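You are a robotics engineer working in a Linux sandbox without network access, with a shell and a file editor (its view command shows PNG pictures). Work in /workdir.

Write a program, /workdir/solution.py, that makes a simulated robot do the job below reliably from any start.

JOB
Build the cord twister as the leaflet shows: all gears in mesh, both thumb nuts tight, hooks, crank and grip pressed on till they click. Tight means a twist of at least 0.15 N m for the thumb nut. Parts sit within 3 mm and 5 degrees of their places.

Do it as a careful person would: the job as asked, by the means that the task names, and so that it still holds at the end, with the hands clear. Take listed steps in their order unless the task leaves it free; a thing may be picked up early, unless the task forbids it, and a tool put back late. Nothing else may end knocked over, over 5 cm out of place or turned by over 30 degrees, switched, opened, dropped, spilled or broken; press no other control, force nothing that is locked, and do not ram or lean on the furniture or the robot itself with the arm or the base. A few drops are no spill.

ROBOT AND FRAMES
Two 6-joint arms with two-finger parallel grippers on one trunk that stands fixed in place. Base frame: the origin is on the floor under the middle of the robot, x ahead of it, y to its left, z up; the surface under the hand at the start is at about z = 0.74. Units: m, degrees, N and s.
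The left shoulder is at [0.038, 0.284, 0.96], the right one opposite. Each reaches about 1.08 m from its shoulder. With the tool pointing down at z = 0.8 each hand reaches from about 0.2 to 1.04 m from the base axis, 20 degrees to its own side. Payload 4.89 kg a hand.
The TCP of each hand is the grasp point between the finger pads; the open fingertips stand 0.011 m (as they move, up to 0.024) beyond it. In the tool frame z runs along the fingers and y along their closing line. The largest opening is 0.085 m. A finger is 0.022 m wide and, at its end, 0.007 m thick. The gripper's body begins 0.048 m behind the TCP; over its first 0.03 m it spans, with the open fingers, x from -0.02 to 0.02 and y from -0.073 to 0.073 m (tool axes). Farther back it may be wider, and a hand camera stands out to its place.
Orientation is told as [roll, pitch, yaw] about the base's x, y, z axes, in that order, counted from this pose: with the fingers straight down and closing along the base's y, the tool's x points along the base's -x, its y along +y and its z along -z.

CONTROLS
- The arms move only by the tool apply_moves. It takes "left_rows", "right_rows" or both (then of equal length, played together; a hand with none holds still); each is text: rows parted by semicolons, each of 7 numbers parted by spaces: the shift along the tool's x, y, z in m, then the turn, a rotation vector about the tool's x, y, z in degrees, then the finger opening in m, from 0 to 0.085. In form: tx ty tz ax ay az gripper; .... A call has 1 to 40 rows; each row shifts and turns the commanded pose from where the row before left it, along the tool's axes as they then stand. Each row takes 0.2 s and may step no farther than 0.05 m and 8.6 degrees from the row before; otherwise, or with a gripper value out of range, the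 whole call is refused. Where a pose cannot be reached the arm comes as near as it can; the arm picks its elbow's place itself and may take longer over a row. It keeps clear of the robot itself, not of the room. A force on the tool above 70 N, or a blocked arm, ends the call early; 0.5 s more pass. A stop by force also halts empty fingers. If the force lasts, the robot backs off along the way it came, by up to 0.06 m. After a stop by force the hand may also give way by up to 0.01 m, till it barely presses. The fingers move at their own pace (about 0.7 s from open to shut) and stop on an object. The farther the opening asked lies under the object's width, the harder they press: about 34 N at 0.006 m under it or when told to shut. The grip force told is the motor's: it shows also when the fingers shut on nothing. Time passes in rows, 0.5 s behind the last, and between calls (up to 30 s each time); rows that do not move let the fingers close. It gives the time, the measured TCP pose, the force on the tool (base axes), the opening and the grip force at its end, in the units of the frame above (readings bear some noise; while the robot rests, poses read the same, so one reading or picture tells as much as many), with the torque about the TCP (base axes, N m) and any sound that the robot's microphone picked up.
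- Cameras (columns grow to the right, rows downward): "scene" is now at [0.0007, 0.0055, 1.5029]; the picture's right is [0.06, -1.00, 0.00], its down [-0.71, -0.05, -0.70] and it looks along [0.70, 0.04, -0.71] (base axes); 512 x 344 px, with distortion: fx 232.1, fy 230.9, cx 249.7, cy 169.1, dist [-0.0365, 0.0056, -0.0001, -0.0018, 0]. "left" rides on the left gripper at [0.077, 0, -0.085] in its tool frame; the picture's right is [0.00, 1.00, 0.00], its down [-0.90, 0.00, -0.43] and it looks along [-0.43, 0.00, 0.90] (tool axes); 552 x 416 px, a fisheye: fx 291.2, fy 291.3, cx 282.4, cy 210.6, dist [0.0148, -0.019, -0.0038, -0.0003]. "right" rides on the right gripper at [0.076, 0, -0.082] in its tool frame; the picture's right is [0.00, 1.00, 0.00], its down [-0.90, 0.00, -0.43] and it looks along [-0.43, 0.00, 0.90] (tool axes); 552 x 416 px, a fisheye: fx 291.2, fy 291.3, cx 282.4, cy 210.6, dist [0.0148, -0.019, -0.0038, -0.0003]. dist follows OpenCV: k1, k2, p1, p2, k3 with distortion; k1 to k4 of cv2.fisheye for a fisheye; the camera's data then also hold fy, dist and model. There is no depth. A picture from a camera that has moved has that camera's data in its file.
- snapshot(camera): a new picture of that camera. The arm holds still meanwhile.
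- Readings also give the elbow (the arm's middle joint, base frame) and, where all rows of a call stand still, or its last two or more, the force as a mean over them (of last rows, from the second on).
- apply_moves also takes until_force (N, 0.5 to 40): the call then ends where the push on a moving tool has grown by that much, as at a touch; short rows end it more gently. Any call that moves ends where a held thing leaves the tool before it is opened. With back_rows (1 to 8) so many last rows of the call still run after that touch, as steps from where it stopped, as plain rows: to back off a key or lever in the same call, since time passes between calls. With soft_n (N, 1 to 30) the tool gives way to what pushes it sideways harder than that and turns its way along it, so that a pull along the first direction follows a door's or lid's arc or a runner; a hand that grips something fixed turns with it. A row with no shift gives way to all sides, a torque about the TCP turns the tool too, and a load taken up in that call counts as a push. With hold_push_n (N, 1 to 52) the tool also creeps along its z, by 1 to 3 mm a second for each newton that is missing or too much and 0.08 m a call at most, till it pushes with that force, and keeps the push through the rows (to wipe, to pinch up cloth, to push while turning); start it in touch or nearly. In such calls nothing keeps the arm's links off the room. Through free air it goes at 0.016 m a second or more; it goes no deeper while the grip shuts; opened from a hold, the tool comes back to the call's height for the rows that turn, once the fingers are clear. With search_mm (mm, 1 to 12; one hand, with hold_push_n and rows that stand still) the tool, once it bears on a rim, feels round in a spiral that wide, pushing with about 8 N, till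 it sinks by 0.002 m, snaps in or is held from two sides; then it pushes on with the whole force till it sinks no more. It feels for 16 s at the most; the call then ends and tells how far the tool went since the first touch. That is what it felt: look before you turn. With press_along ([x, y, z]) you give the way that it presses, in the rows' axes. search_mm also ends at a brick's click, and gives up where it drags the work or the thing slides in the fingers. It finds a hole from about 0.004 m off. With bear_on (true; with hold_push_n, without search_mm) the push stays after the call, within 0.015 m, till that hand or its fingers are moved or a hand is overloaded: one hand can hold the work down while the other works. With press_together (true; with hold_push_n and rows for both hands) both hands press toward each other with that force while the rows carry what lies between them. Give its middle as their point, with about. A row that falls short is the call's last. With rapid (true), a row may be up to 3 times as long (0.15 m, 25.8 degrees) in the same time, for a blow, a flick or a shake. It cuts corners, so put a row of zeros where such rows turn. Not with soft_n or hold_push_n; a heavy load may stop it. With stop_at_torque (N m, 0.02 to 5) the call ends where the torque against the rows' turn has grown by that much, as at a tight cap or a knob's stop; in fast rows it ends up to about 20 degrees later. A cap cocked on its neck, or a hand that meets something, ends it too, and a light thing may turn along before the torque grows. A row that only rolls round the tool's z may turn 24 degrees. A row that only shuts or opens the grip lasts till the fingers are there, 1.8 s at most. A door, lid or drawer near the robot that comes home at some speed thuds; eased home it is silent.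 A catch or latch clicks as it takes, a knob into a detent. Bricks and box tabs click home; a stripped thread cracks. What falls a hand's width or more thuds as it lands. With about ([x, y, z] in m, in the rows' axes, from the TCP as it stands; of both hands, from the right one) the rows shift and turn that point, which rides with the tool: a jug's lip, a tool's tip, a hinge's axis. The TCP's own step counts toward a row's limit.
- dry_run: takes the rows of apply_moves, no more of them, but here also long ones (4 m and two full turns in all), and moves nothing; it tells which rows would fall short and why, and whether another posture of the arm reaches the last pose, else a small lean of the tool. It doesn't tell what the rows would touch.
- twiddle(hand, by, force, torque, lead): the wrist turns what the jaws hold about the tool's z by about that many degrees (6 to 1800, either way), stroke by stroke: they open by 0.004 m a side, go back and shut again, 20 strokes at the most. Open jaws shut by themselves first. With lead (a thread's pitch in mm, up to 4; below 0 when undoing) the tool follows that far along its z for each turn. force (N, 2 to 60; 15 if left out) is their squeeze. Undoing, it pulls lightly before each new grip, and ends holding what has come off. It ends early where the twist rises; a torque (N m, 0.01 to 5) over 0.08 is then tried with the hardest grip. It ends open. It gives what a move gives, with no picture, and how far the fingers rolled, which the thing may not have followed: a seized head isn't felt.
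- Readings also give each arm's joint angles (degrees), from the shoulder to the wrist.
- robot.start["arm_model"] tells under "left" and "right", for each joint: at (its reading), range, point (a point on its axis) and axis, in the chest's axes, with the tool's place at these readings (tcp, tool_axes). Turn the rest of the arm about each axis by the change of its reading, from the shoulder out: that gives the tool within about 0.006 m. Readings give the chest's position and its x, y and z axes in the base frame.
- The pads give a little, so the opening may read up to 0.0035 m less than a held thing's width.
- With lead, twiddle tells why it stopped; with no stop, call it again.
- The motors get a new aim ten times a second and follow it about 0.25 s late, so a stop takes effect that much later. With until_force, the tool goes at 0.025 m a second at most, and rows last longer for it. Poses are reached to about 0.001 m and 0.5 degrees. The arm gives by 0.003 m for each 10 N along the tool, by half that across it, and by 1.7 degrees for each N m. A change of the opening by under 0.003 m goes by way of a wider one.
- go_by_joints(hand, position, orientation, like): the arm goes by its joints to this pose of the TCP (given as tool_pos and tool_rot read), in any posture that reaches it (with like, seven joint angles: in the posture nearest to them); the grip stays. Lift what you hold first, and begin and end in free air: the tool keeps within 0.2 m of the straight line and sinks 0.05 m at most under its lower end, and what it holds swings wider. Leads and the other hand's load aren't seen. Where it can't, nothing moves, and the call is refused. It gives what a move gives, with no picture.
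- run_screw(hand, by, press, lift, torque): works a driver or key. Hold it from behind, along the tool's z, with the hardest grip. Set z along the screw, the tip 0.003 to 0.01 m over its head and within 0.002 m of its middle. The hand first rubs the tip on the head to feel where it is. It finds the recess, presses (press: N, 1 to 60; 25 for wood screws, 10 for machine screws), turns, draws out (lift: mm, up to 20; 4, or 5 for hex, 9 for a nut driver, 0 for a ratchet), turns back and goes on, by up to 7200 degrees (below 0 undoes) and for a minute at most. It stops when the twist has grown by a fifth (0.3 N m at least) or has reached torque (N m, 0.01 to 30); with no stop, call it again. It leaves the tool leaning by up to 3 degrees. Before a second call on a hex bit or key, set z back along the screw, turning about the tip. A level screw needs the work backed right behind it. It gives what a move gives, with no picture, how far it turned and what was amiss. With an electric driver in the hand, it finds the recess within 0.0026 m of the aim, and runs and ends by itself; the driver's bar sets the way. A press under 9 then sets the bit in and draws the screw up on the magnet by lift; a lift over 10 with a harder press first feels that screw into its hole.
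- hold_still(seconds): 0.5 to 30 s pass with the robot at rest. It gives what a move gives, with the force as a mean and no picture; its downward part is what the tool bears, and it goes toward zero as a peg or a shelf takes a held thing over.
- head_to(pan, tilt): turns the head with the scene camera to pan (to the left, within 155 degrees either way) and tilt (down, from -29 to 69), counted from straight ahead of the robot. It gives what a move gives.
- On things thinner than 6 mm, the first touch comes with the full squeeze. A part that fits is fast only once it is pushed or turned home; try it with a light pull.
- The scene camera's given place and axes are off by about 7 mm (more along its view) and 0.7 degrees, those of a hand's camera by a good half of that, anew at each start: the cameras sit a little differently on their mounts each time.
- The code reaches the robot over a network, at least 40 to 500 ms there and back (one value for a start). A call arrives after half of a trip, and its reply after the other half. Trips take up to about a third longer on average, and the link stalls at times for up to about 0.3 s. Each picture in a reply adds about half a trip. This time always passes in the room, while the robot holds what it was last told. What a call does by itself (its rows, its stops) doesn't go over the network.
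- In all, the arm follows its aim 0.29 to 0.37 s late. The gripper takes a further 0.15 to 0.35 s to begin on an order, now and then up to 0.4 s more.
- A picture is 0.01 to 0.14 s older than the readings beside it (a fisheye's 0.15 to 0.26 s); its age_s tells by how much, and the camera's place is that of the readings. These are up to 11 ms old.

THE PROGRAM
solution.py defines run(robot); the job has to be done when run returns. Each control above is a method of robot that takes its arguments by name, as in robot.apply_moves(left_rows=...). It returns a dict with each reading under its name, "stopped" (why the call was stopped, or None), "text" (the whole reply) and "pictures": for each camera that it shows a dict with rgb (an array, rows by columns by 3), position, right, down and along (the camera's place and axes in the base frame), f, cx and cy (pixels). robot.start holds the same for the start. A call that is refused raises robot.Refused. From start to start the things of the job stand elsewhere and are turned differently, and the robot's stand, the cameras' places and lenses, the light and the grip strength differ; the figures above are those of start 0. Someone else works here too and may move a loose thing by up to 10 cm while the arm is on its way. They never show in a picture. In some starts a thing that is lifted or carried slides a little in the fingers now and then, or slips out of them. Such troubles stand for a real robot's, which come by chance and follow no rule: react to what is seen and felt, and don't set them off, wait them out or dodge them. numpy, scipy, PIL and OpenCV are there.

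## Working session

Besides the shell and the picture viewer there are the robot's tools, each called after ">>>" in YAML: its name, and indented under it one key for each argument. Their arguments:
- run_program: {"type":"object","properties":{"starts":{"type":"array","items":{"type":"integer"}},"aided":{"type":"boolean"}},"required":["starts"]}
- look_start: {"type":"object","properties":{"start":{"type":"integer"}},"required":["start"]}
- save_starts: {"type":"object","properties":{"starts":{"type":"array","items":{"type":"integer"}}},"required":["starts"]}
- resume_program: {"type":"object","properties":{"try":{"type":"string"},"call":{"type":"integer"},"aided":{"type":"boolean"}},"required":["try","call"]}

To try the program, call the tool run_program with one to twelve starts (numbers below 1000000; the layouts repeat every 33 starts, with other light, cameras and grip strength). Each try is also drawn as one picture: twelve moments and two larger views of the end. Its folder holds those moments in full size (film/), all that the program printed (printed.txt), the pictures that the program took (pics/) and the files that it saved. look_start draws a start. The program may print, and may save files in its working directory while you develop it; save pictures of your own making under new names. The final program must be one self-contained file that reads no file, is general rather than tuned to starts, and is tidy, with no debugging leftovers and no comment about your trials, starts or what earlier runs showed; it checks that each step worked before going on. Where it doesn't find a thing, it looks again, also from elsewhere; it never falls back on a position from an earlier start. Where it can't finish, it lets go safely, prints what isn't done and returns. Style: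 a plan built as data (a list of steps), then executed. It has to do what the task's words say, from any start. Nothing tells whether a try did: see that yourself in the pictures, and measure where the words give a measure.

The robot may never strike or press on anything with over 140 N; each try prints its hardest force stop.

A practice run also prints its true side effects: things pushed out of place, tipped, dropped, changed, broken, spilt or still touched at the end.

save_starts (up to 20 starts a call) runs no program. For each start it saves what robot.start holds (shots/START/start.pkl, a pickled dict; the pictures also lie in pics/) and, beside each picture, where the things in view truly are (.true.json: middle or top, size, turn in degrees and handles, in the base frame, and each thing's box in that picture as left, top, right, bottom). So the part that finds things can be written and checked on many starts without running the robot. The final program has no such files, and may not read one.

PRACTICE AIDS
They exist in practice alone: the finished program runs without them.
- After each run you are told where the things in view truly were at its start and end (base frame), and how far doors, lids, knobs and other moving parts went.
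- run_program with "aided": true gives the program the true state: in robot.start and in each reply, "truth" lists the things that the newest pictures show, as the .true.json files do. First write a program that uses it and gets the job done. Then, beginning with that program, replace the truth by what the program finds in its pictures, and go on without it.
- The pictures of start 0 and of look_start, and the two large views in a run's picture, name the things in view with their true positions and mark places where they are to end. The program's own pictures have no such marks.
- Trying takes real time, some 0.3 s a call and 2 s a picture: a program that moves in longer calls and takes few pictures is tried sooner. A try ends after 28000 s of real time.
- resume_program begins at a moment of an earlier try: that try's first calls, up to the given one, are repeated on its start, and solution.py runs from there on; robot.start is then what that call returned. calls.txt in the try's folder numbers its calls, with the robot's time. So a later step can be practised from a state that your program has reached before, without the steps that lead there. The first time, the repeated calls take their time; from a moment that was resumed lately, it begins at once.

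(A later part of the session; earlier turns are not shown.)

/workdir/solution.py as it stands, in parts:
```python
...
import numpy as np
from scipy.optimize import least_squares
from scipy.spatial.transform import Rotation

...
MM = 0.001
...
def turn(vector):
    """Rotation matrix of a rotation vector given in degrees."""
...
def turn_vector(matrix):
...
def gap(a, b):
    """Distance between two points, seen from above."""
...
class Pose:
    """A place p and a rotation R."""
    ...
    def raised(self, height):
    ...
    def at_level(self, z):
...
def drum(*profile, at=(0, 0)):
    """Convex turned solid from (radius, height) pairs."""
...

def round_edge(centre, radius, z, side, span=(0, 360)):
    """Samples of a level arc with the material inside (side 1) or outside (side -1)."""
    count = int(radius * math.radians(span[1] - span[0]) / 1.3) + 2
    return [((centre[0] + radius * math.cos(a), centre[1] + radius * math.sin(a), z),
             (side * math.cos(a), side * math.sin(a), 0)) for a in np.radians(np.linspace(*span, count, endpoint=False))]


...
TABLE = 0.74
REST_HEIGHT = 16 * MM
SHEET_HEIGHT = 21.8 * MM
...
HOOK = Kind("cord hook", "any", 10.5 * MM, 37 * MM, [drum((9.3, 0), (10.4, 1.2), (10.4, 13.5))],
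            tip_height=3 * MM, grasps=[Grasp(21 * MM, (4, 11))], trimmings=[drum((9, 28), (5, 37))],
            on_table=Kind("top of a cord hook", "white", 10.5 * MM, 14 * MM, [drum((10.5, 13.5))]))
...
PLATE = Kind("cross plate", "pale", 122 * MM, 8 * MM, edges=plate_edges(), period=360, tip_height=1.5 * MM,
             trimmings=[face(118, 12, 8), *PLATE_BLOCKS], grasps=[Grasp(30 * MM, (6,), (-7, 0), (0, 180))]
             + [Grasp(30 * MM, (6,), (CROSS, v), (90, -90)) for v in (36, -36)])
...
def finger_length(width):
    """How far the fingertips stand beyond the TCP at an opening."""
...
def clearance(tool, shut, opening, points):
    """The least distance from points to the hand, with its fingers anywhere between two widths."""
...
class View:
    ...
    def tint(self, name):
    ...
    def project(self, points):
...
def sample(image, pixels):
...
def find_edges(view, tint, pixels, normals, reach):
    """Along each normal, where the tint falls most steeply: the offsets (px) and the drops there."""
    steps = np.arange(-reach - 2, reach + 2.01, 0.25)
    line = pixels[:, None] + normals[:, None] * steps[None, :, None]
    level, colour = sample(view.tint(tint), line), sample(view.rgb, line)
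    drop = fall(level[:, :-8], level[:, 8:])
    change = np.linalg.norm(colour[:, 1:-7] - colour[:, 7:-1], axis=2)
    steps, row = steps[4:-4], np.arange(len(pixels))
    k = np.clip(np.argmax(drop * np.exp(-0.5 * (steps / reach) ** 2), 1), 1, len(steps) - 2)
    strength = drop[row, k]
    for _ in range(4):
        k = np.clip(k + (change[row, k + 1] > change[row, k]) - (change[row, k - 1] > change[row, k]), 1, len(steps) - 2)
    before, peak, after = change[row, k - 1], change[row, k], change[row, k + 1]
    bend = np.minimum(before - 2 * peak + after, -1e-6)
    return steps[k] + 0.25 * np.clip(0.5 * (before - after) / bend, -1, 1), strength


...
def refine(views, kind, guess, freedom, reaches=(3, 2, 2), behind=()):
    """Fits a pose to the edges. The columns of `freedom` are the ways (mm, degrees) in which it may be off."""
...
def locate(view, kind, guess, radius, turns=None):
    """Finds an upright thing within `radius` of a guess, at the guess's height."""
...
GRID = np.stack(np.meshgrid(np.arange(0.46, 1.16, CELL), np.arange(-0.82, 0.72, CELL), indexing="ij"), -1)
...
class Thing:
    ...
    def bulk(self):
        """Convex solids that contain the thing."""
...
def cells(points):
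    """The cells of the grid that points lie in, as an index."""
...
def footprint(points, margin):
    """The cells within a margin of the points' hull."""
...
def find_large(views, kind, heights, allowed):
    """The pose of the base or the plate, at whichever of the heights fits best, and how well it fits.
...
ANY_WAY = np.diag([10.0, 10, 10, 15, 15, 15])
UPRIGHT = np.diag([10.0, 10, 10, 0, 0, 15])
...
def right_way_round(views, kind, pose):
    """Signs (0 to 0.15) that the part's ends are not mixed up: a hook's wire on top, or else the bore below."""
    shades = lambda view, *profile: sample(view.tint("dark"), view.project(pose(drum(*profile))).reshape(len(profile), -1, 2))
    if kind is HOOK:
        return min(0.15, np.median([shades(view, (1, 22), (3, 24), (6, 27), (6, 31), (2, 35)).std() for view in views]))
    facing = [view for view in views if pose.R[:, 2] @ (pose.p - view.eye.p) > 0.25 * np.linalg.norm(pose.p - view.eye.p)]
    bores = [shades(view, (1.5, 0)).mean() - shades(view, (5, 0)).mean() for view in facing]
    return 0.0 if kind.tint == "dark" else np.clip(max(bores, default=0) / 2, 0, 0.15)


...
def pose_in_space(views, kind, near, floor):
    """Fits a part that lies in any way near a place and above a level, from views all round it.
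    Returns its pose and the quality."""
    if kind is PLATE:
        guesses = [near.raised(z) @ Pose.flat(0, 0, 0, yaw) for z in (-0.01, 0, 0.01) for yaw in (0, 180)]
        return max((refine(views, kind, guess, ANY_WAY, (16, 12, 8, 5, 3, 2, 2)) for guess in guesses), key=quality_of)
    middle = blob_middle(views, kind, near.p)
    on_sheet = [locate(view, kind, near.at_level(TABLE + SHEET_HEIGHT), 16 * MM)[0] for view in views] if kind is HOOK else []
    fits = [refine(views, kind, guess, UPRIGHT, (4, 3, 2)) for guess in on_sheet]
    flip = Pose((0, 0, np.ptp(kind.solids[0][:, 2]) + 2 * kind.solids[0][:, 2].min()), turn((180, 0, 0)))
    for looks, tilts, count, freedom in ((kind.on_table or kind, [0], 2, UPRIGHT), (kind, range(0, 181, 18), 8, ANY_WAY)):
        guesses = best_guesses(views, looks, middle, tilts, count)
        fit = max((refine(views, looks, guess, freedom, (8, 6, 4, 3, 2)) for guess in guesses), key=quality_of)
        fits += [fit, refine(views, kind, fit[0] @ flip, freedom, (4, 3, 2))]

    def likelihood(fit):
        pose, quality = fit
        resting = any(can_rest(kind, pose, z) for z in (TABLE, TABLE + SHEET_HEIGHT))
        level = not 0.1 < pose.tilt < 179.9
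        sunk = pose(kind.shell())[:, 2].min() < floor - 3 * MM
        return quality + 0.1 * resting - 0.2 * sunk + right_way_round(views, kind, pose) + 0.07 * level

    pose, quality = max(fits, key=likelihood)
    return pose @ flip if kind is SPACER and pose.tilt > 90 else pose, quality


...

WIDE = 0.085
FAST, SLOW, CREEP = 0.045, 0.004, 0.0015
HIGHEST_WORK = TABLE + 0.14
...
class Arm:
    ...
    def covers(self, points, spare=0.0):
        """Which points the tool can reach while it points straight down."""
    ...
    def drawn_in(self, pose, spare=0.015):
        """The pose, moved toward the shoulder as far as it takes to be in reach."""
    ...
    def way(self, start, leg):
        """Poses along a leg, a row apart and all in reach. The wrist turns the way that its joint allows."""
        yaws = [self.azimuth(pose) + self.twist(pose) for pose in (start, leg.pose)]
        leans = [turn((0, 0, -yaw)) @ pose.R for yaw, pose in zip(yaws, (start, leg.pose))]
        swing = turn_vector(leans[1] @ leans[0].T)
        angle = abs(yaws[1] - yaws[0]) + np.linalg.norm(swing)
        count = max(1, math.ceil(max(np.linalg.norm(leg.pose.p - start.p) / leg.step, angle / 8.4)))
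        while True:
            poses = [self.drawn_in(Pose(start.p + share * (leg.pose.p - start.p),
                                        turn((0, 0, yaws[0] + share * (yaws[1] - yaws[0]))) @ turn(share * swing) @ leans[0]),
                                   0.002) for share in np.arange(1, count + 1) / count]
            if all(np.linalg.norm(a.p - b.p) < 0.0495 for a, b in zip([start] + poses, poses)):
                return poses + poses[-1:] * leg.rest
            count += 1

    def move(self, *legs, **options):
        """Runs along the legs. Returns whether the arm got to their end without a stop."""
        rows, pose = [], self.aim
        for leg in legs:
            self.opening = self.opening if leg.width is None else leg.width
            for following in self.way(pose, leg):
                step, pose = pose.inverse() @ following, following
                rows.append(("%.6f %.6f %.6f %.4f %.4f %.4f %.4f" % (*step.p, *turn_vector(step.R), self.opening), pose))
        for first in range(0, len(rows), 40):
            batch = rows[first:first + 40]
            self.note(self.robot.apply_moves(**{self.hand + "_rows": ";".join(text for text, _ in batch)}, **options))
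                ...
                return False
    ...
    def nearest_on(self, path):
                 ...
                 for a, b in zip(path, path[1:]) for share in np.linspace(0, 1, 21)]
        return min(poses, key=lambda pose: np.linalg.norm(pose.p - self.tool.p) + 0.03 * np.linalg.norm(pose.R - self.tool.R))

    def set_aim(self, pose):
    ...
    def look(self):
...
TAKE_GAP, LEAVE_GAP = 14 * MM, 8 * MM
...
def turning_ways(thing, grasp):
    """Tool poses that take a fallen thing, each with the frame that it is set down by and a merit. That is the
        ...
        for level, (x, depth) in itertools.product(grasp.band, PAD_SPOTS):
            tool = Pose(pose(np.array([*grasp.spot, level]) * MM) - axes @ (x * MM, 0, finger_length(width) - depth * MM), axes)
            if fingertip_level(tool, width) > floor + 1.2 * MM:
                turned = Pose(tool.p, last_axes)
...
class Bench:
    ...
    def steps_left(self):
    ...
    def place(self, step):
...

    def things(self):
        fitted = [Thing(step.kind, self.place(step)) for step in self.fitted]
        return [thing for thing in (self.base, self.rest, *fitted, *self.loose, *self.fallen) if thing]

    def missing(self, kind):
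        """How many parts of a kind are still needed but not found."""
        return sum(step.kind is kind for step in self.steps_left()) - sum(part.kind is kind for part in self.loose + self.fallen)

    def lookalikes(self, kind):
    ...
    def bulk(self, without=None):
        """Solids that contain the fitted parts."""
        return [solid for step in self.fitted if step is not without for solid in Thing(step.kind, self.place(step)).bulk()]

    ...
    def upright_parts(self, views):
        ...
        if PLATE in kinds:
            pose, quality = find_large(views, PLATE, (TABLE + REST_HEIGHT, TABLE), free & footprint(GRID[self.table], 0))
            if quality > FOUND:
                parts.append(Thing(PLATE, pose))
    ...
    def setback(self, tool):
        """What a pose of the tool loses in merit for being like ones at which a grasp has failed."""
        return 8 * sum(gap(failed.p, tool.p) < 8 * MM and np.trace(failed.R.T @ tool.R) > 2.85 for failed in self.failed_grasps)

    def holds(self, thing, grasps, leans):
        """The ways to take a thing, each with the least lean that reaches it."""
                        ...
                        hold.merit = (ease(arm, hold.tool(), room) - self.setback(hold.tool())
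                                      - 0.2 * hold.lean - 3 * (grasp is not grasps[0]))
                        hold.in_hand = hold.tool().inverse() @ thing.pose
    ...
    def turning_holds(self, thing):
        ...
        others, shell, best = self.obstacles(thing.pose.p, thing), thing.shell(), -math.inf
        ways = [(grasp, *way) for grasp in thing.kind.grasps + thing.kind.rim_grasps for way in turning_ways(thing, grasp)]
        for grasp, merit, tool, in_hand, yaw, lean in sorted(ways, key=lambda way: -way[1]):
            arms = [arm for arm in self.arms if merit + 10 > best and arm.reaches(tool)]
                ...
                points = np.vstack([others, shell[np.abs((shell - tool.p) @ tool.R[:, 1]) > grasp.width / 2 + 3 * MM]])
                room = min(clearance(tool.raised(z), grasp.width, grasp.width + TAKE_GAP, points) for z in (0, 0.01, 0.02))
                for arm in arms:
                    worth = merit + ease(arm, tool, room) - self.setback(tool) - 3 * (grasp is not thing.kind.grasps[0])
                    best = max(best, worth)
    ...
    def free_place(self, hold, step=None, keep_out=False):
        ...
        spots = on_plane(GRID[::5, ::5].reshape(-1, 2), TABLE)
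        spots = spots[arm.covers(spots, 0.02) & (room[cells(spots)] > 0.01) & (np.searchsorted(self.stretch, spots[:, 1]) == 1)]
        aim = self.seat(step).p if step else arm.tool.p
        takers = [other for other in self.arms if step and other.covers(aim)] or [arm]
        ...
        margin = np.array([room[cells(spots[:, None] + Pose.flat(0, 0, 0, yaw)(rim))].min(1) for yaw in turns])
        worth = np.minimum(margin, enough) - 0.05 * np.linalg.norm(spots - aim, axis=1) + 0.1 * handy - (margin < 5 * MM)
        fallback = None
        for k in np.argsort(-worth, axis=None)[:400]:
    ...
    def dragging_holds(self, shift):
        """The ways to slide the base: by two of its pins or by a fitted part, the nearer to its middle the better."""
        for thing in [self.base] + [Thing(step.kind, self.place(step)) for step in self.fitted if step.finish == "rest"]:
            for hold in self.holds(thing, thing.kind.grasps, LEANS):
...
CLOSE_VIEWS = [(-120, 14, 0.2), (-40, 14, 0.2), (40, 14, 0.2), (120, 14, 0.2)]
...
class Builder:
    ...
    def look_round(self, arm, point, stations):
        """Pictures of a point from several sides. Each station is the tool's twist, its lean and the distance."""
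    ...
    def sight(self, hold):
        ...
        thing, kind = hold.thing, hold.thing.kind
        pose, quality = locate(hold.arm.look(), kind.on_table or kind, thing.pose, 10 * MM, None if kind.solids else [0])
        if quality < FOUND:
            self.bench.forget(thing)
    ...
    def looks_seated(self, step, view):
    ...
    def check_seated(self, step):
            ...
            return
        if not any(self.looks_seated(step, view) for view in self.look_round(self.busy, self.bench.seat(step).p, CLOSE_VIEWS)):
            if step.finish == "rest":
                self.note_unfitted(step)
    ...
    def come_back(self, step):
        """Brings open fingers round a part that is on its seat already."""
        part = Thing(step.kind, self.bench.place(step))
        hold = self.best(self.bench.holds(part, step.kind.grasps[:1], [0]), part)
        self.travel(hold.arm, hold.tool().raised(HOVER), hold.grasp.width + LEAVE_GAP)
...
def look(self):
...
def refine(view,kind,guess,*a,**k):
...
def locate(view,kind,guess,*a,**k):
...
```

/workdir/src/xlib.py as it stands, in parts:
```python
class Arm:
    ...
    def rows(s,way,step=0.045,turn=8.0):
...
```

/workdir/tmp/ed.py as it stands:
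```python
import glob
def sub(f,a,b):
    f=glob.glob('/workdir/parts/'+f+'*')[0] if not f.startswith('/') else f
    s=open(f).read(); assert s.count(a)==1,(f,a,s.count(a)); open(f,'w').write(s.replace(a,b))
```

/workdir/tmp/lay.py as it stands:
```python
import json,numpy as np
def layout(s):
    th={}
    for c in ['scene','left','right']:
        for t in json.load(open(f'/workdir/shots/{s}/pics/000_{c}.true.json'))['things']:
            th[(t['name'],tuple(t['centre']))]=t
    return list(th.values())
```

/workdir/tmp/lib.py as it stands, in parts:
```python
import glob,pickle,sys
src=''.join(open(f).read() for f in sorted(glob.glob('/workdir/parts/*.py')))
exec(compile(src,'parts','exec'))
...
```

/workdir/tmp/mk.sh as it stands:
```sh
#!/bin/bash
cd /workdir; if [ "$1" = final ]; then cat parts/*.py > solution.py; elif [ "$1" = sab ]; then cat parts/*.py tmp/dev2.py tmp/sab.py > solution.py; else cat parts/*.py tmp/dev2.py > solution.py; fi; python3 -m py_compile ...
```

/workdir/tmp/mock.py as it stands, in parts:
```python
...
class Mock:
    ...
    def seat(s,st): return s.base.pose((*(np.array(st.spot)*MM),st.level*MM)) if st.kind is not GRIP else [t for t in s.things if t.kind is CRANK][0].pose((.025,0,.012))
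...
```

```bash
cd /workdir/tmp; cat > t1.py <<'E'
from ed import sub
sub('00','from scipy.optimize import least_squares\n','')
sub('15','''    return [((centre[0] + radius * math.cos(a), centre[1] + radius * math.sin(a), z),
             (side * math.cos(a), side * math.sin(a), 0)) for a in np.radians(np.linspace(*span, count, endpoint=False))]
''','''    return [((centre[0] + radius * math.cos(a), centre[1] + radius * math.sin(a), z),
             (side * math.cos(a), side * math.sin(a), 0)) for a in np.linspace(0, 2 * np.pi, count, endpoint=False)]
''')
sub('15','''def round_edge(centre, radius, z, side, span=(0, 360)):
    """Samples of a level arc with the material inside (side 1) or outside (side -1)."""
    count = int(radius * math.radians(span[1] - span[0]) / 1.3) + 2
''','''def round_edge(centre, radius, z, side):
    """Samples of a level circle with the material inside (side 1) or outside (side -1)."""
    count = int(radius * 2 * np.pi / 1.3) + 2
''')
sub('20','''        k = np.clip(k + (change[row, k + 1] > change[row, k]) - (change[row, k - 1] > change[row, k]), 1, len(steps) - 2)
''','''        uphill = (change[row, k + 1] > change[row, k]).astype(int) - (change[row, k - 1] > change[row, k])
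        k = np.clip(k + uphill, 1, len(steps) - 2)
''')
sub('37','''    shades = lambda view, *profile: sample(view.tint("dark"), view.project(pose(drum(*profile))).reshape(len(profile), -1, 2))
    if kind is HOOK:
''','''    def shades(view, *profile):
        return sample(view.tint("dark"), view.project(pose(drum(*profile))).reshape(len(profile), -1, 2))

    if kind is HOOK:
''')
sub('37','''    facing = [view for view in views if pose.R[:, 2] @ (pose.p - view.eye.p) > 0.25 * np.linalg.norm(pose.p - view.eye.p)]
''','''    facing = [view for view in views
              if pose.R[:, 2] @ (pose.p - view.eye.p) > 0.25 * np.linalg.norm(pose.p - view.eye.p)]
''')
sub('37','''    on_sheet = [locate(view, kind, near.at_level(TABLE + SHEET_HEIGHT), 16 * MM)[0] for view in views] if kind is HOOK else []
    fits = [refine(views, kind, guess, UPRIGHT, (4, 3, 2)) for guess in on_sheet]
''','''    on_sheet = [locate(view, kind, near.at_level(TABLE + SHEET_HEIGHT), 16 * MM)[0] for view in views if kind is HOOK]
    fits = [refine(views, kind, guess, UPRIGHT, (4, 3, 2)) for guess in on_sheet]
''')
sub('37','''    for looks, tilts, count, freedom in ((kind.on_table or kind, [0], 2, UPRIGHT), (kind, range(0, 181, 18), 8, ANY_WAY)):
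''','''    standing, lying = (kind.on_table or kind, [0], 2, UPRIGHT), (kind, range(0, 181, 18), 8, ANY_WAY)
    for looks, tilts, count, freedom in (standing, lying):
''')
sub('40','''        while True:
            poses = [self.drawn_in(Pose(start.p + share * (leg.pose.p - start.p),
                                        turn((0, 0, yaws[0] + share * (yaws[1] - yaws[0]))) @ turn(share * swing) @ leans[0]),
                                   0.002) for share in np.arange(1, count + 1) / count]
''','''
        def pose_at(share):
            axes = turn((0, 0, yaws[0] + share * (yaws[1] - yaws[0]))) @ turn(share * swing) @ leans[0]
            return self.drawn_in(Pose(start.p + share * (leg.pose.p - start.p), axes), 0.002)

        while True:
            poses = [pose_at(share) for share in np.arange(1, count + 1) / count]
''')
sub('40','''                rows.append(("%.6f %.6f %.6f %.4f %.4f %.4f %.4f" % (*step.p, *turn_vector(step.R), self.opening), pose))
''','''                rows.append((ROW % (*step.p, *turn_vector(step.R), self.opening), pose))
''')
sub('40','''WIDE = 0.085
''','''ROW = "%.6f %.6f %.6f %.4f %.4f %.4f %.4f"
WIDE = 0.085
''')
sub('40','''        return min(poses, key=lambda pose: np.linalg.norm(pose.p - self.tool.p) + 0.03 * np.linalg.norm(pose.R - self.tool.R))
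''','''        tool = self.tool
        return min(poses, key=lambda pose: np.linalg.norm(pose.p - tool.p) + 0.03 * np.linalg.norm(pose.R - tool.R))
''')
sub('50','''            tool = Pose(pose(np.array([*grasp.spot, level]) * MM) - axes @ (x * MM, 0, finger_length(width) - depth * MM), axes)
''','''            on_pad = (x * MM, 0, finger_length(width) - depth * MM)
            tool = Pose(pose(np.array([*grasp.spot, level]) * MM) - axes @ on_pad, axes)
''')
sub('50','''        return sum(step.kind is kind for step in self.steps_left()) - sum(part.kind is kind for part in self.loose + self.fallen)
''','''        found = sum(part.kind is kind for part in self.loose + self.fallen)
        return sum(step.kind is kind for step in self.steps_left()) - found
''')
sub('50','''    def things(self):
        fitted = [Thing(step.kind, self.place(step)) for step in self.fitted]
        return [thing for thing in (self.base, self.rest, *fitted, *self.loose, *self.fallen) if thing]
''','''    def part_of(self, step):
        return Thing(step.kind, self.place(step))

    def things(self):
        fitted = [self.part_of(step) for step in self.fitted]
        return [thing for thing in (self.base, self.rest, *fitted, *self.loose, *self.fallen) if thing]
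''')
sub('50','''for solid in Thing(step.kind, self.place(step)).bulk()]''','''for solid in self.part_of(step).bulk()]''')
sub('50','''[self.base] + [Thing(step.kind, self.place(step)) for step in self.fitted if''','''[self.base] + [self.part_of(step) for step in self.fitted if''')
sub('60','''        part = Thing(step.kind, self.bench.place(step))
''','''        part = self.bench.part_of(step)
''')
sub('50','''            pose, quality = find_large(views, PLATE, (TABLE + REST_HEIGHT, TABLE), free & footprint(GRID[self.table], 0))
''','''            allowed = free & footprint(GRID[self.table], 0)
            pose, quality = find_large(views, PLATE, (TABLE + REST_HEIGHT, TABLE), allowed)
''')
sub('50','''        return 8 * sum(gap(failed.p, tool.p) < 8 * MM and np.trace(failed.R.T @ tool.R) > 2.85 for failed in self.failed_grasps)
''','''        return 8 * sum(gap(failed.p, tool.p) < 8 * MM and np.trace(failed.R.T @ tool.R) > 2.85
                       for failed in self.failed_grasps)
''')
sub('50','''        ways = [(grasp, *way) for grasp in thing.kind.grasps + thing.kind.rim_grasps for way in turning_ways(thing, grasp)]
''','''        grasps = thing.kind.grasps + thing.kind.rim_grasps
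        ways = [(grasp, *way) for grasp in grasps for way in turning_ways(thing, grasp)]
''')
sub('50','''                room = min(clearance(tool.raised(z), grasp.width, grasp.width + TAKE_GAP, points) for z in (0, 0.01, 0.02))
''','''                room = min(clearance(tool.raised(z), grasp.width, grasp.width + TAKE_GAP, points)
                           for z in (0, 0.01, 0.02))
''')
sub('50','''3 * (grasp is not thing.kind.grasps[0])''','''3 * (grasp is not grasps[0])''')
sub('50','''        spots = spots[arm.covers(spots, 0.02) & (room[cells(spots)] > 0.01) & (np.searchsorted(self.stretch, spots[:, 1]) == 1)]
''','''        in_stretch = np.searchsorted(self.stretch, spots[:, 1]) == 1
        spots = spots[arm.covers(spots, 0.02) & (room[cells(spots)] > 0.01) & in_stretch]
''')
sub('50','''        worth = np.minimum(margin, enough) - 0.05 * np.linalg.norm(spots - aim, axis=1) + 0.1 * handy - (margin < 5 * MM)
''','''        distance = np.linalg.norm(spots - aim, axis=1)
        worth = np.minimum(margin, enough) - 0.05 * distance + 0.1 * handy - (margin < 5 * MM)
''')
sub('60','''        pose, quality = locate(hold.arm.look(), kind.on_table or kind, thing.pose, 10 * MM, None if kind.solids else [0])
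''','''        turns = None if kind.solids else [0]
        pose, quality = locate(hold.arm.look(), kind.on_table or kind, thing.pose, 10 * MM, turns)
''')
sub('60','''        if not any(self.looks_seated(step, view) for view in self.look_round(self.busy, self.bench.seat(step).p, CLOSE_VIEWS)):
''','''        views = self.look_round(self.busy, self.bench.seat(step).p, CLOSE_VIEWS)
        if not any(self.looks_seated(step, view) for view in views):
''')
import glob
for f in sorted(glob.glob('/workdir/parts/*.py')):
    s=open(f).read().strip('\n')+'\n'
    if '00_head' not in f: s='\n\n'+s
    open(f,'w').write(s)
E
python3 t1.py; cd ..; awk 'length > 120 {print FILENAME":"FNR": "$0}' parts/*.py; tmp/mk.sh final; python3 - <<'E'
import re
s=open('/workdir/solution.py').read()
print([s[:m.start()].count('\n') for m in re.finditer(r'\n{4,}',s)], [i for i,l in enumerate(s.split('\n')) if l!=l.rstrip()])
E
grep -n "^# ---" solution.py; tmp/mk.sh; cd tmp;  export OMP_NUM_THREADS=1; (EV="[mover(NUT),slipper(HOOK,0)]" timeout 500 python3 mock.py 3 14 > m0.txt 2>&1 &) ; timeout 500 python3 mock.py 7 11 > m1.txt 2>&1; sleep 45; tail -n 8 m0.txt m1.txt | cut -c1-200
```

```text
1831 solution.py
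[] []
13:# ------------------------------------------------------------------ geometry
93:# ------------------------------------------------------------------ the kit (sizes in mm)
239:# ------------------------------------------------------------------ the gripper
274:# ------------------------------------------------------------------ the leaflet
307:# ------------------------------------------------------------------ pictures
458:# ------------------------------------------------------------------ fitting shapes to pictures
593:# ------------------------------------------------------------------ finding things on the table
753:# ------------------------------------------------------------------ finding a part that has fallen
847:# ------------------------------------------------------------------ the arms
1000:# ------------------------------------------------------------------ what stands where, and how to get at it
1370:# ------------------------------------------------------------------ the work
1920 solution.py
==> m0.txt <==
thumb nut: the thumb nut is not where it was
The cord twister is built.
== 3: on 17 picks 23 shots 110 calls 464 sim 1242 base moved [-0.04  0.  ] cpu 63 ['call 255: cross plate hits thumb nut']
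thumb nut: the thumb nut is not where it was
The cord twister is built.
== 14: on 17 picks 21 shots 107 calls 447 sim 1194 base moved [0. 0.] cpu 50 []

==> m1.txt <==
The cord twister is built.
== 7: on 17 picks 17 shots 90 calls 361 sim 1034 base moved [0. 0.] cpu 45 []
The cord twister is built.
== 11: on 17 picks 19 shots 92 calls 383 sim 1084 base moved [0. 0.] cpu 45 []
```

```bash
cd /workdir/tmp; grep -n "def mover" -A14 mock.py; grep -n "hits" -B8 mock.py | cut -c1-220 | head -60
```

```text
144:def mover(kind,dist=.08):
145-    def e(s,h):
146-        for t in ([s.base] if kind is BASE else s.things):
147-            if t.kind is kind and t not in s.on.values() and not s.held[h] and gap(t.pose.p,s.tool[h].p)<.05 and s.tool[h].p[2]<.89 and s.picks>0 or t is s.base and s.picks==4:
148-                for _ in range(200):
149-                    a=s.rng.uniform(0,7); p=t.pose.shifted(dist*np.array([math.cos(a),math.sin(a),0]))
150-                    if kind is BASE:
151-                        if not any(footprint(p(BASE.shell()),.01)[cells(x.shell())].any() for x in s.things+[s.rest] if x not in s.on.values() and x.pose.p[2]<.76): s.shift_base(p); return True
152-                    elif s.free(p.p,.04,t) and .59<p.p[0]<1.02: t.pose=p; return True
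153-                return True
154-    return e
155-def slipper(kind,out):
156-    def e(s,h):
157-        if s.held[h] and s.held[h][0].kind is kind and s.held[h][0].pose.p[2]>.785:
158-            t,ih=s.held[h]
84-        own=s.held[h][0] if s.held[h] else None; tool=s.tool[h]
85-        for t in s.things+[s.base,s.rest]:
86-            if t is own or gap(t.pose.p,tool.p)>.25: continue
87-            c=clearance(tool,s.w[h],s.w[h],t.shell())
88-            inside=gap(t.pose.p,tool((0,0,.024)))<.02 or t.kind in (PLATE,BASE) and c>-.004
89-            if c<.001 and not inside: s.notes.append(f'call {s.calls}: hand {c*1000:.1f} from {t.kind.name}')
90-            if own and t is not s.base and t not in s.on.values() and not (own.kind is PLATE and t is s.rest) and not (own is s.base and t in s.on.values()):
91-                a,b=own.shell()[::3],t.shell()[::3]
92:                if a[:,2].min()-(.02 if own is s.base else 0)<b[:,2].max() and np.linalg.norm(a[:,None,:2]-b[None,:,:2],axis=2).min()<.004: s.notes.append(f'call {s.calls}: {own.kind.name} hits {t.kind.name}')
```

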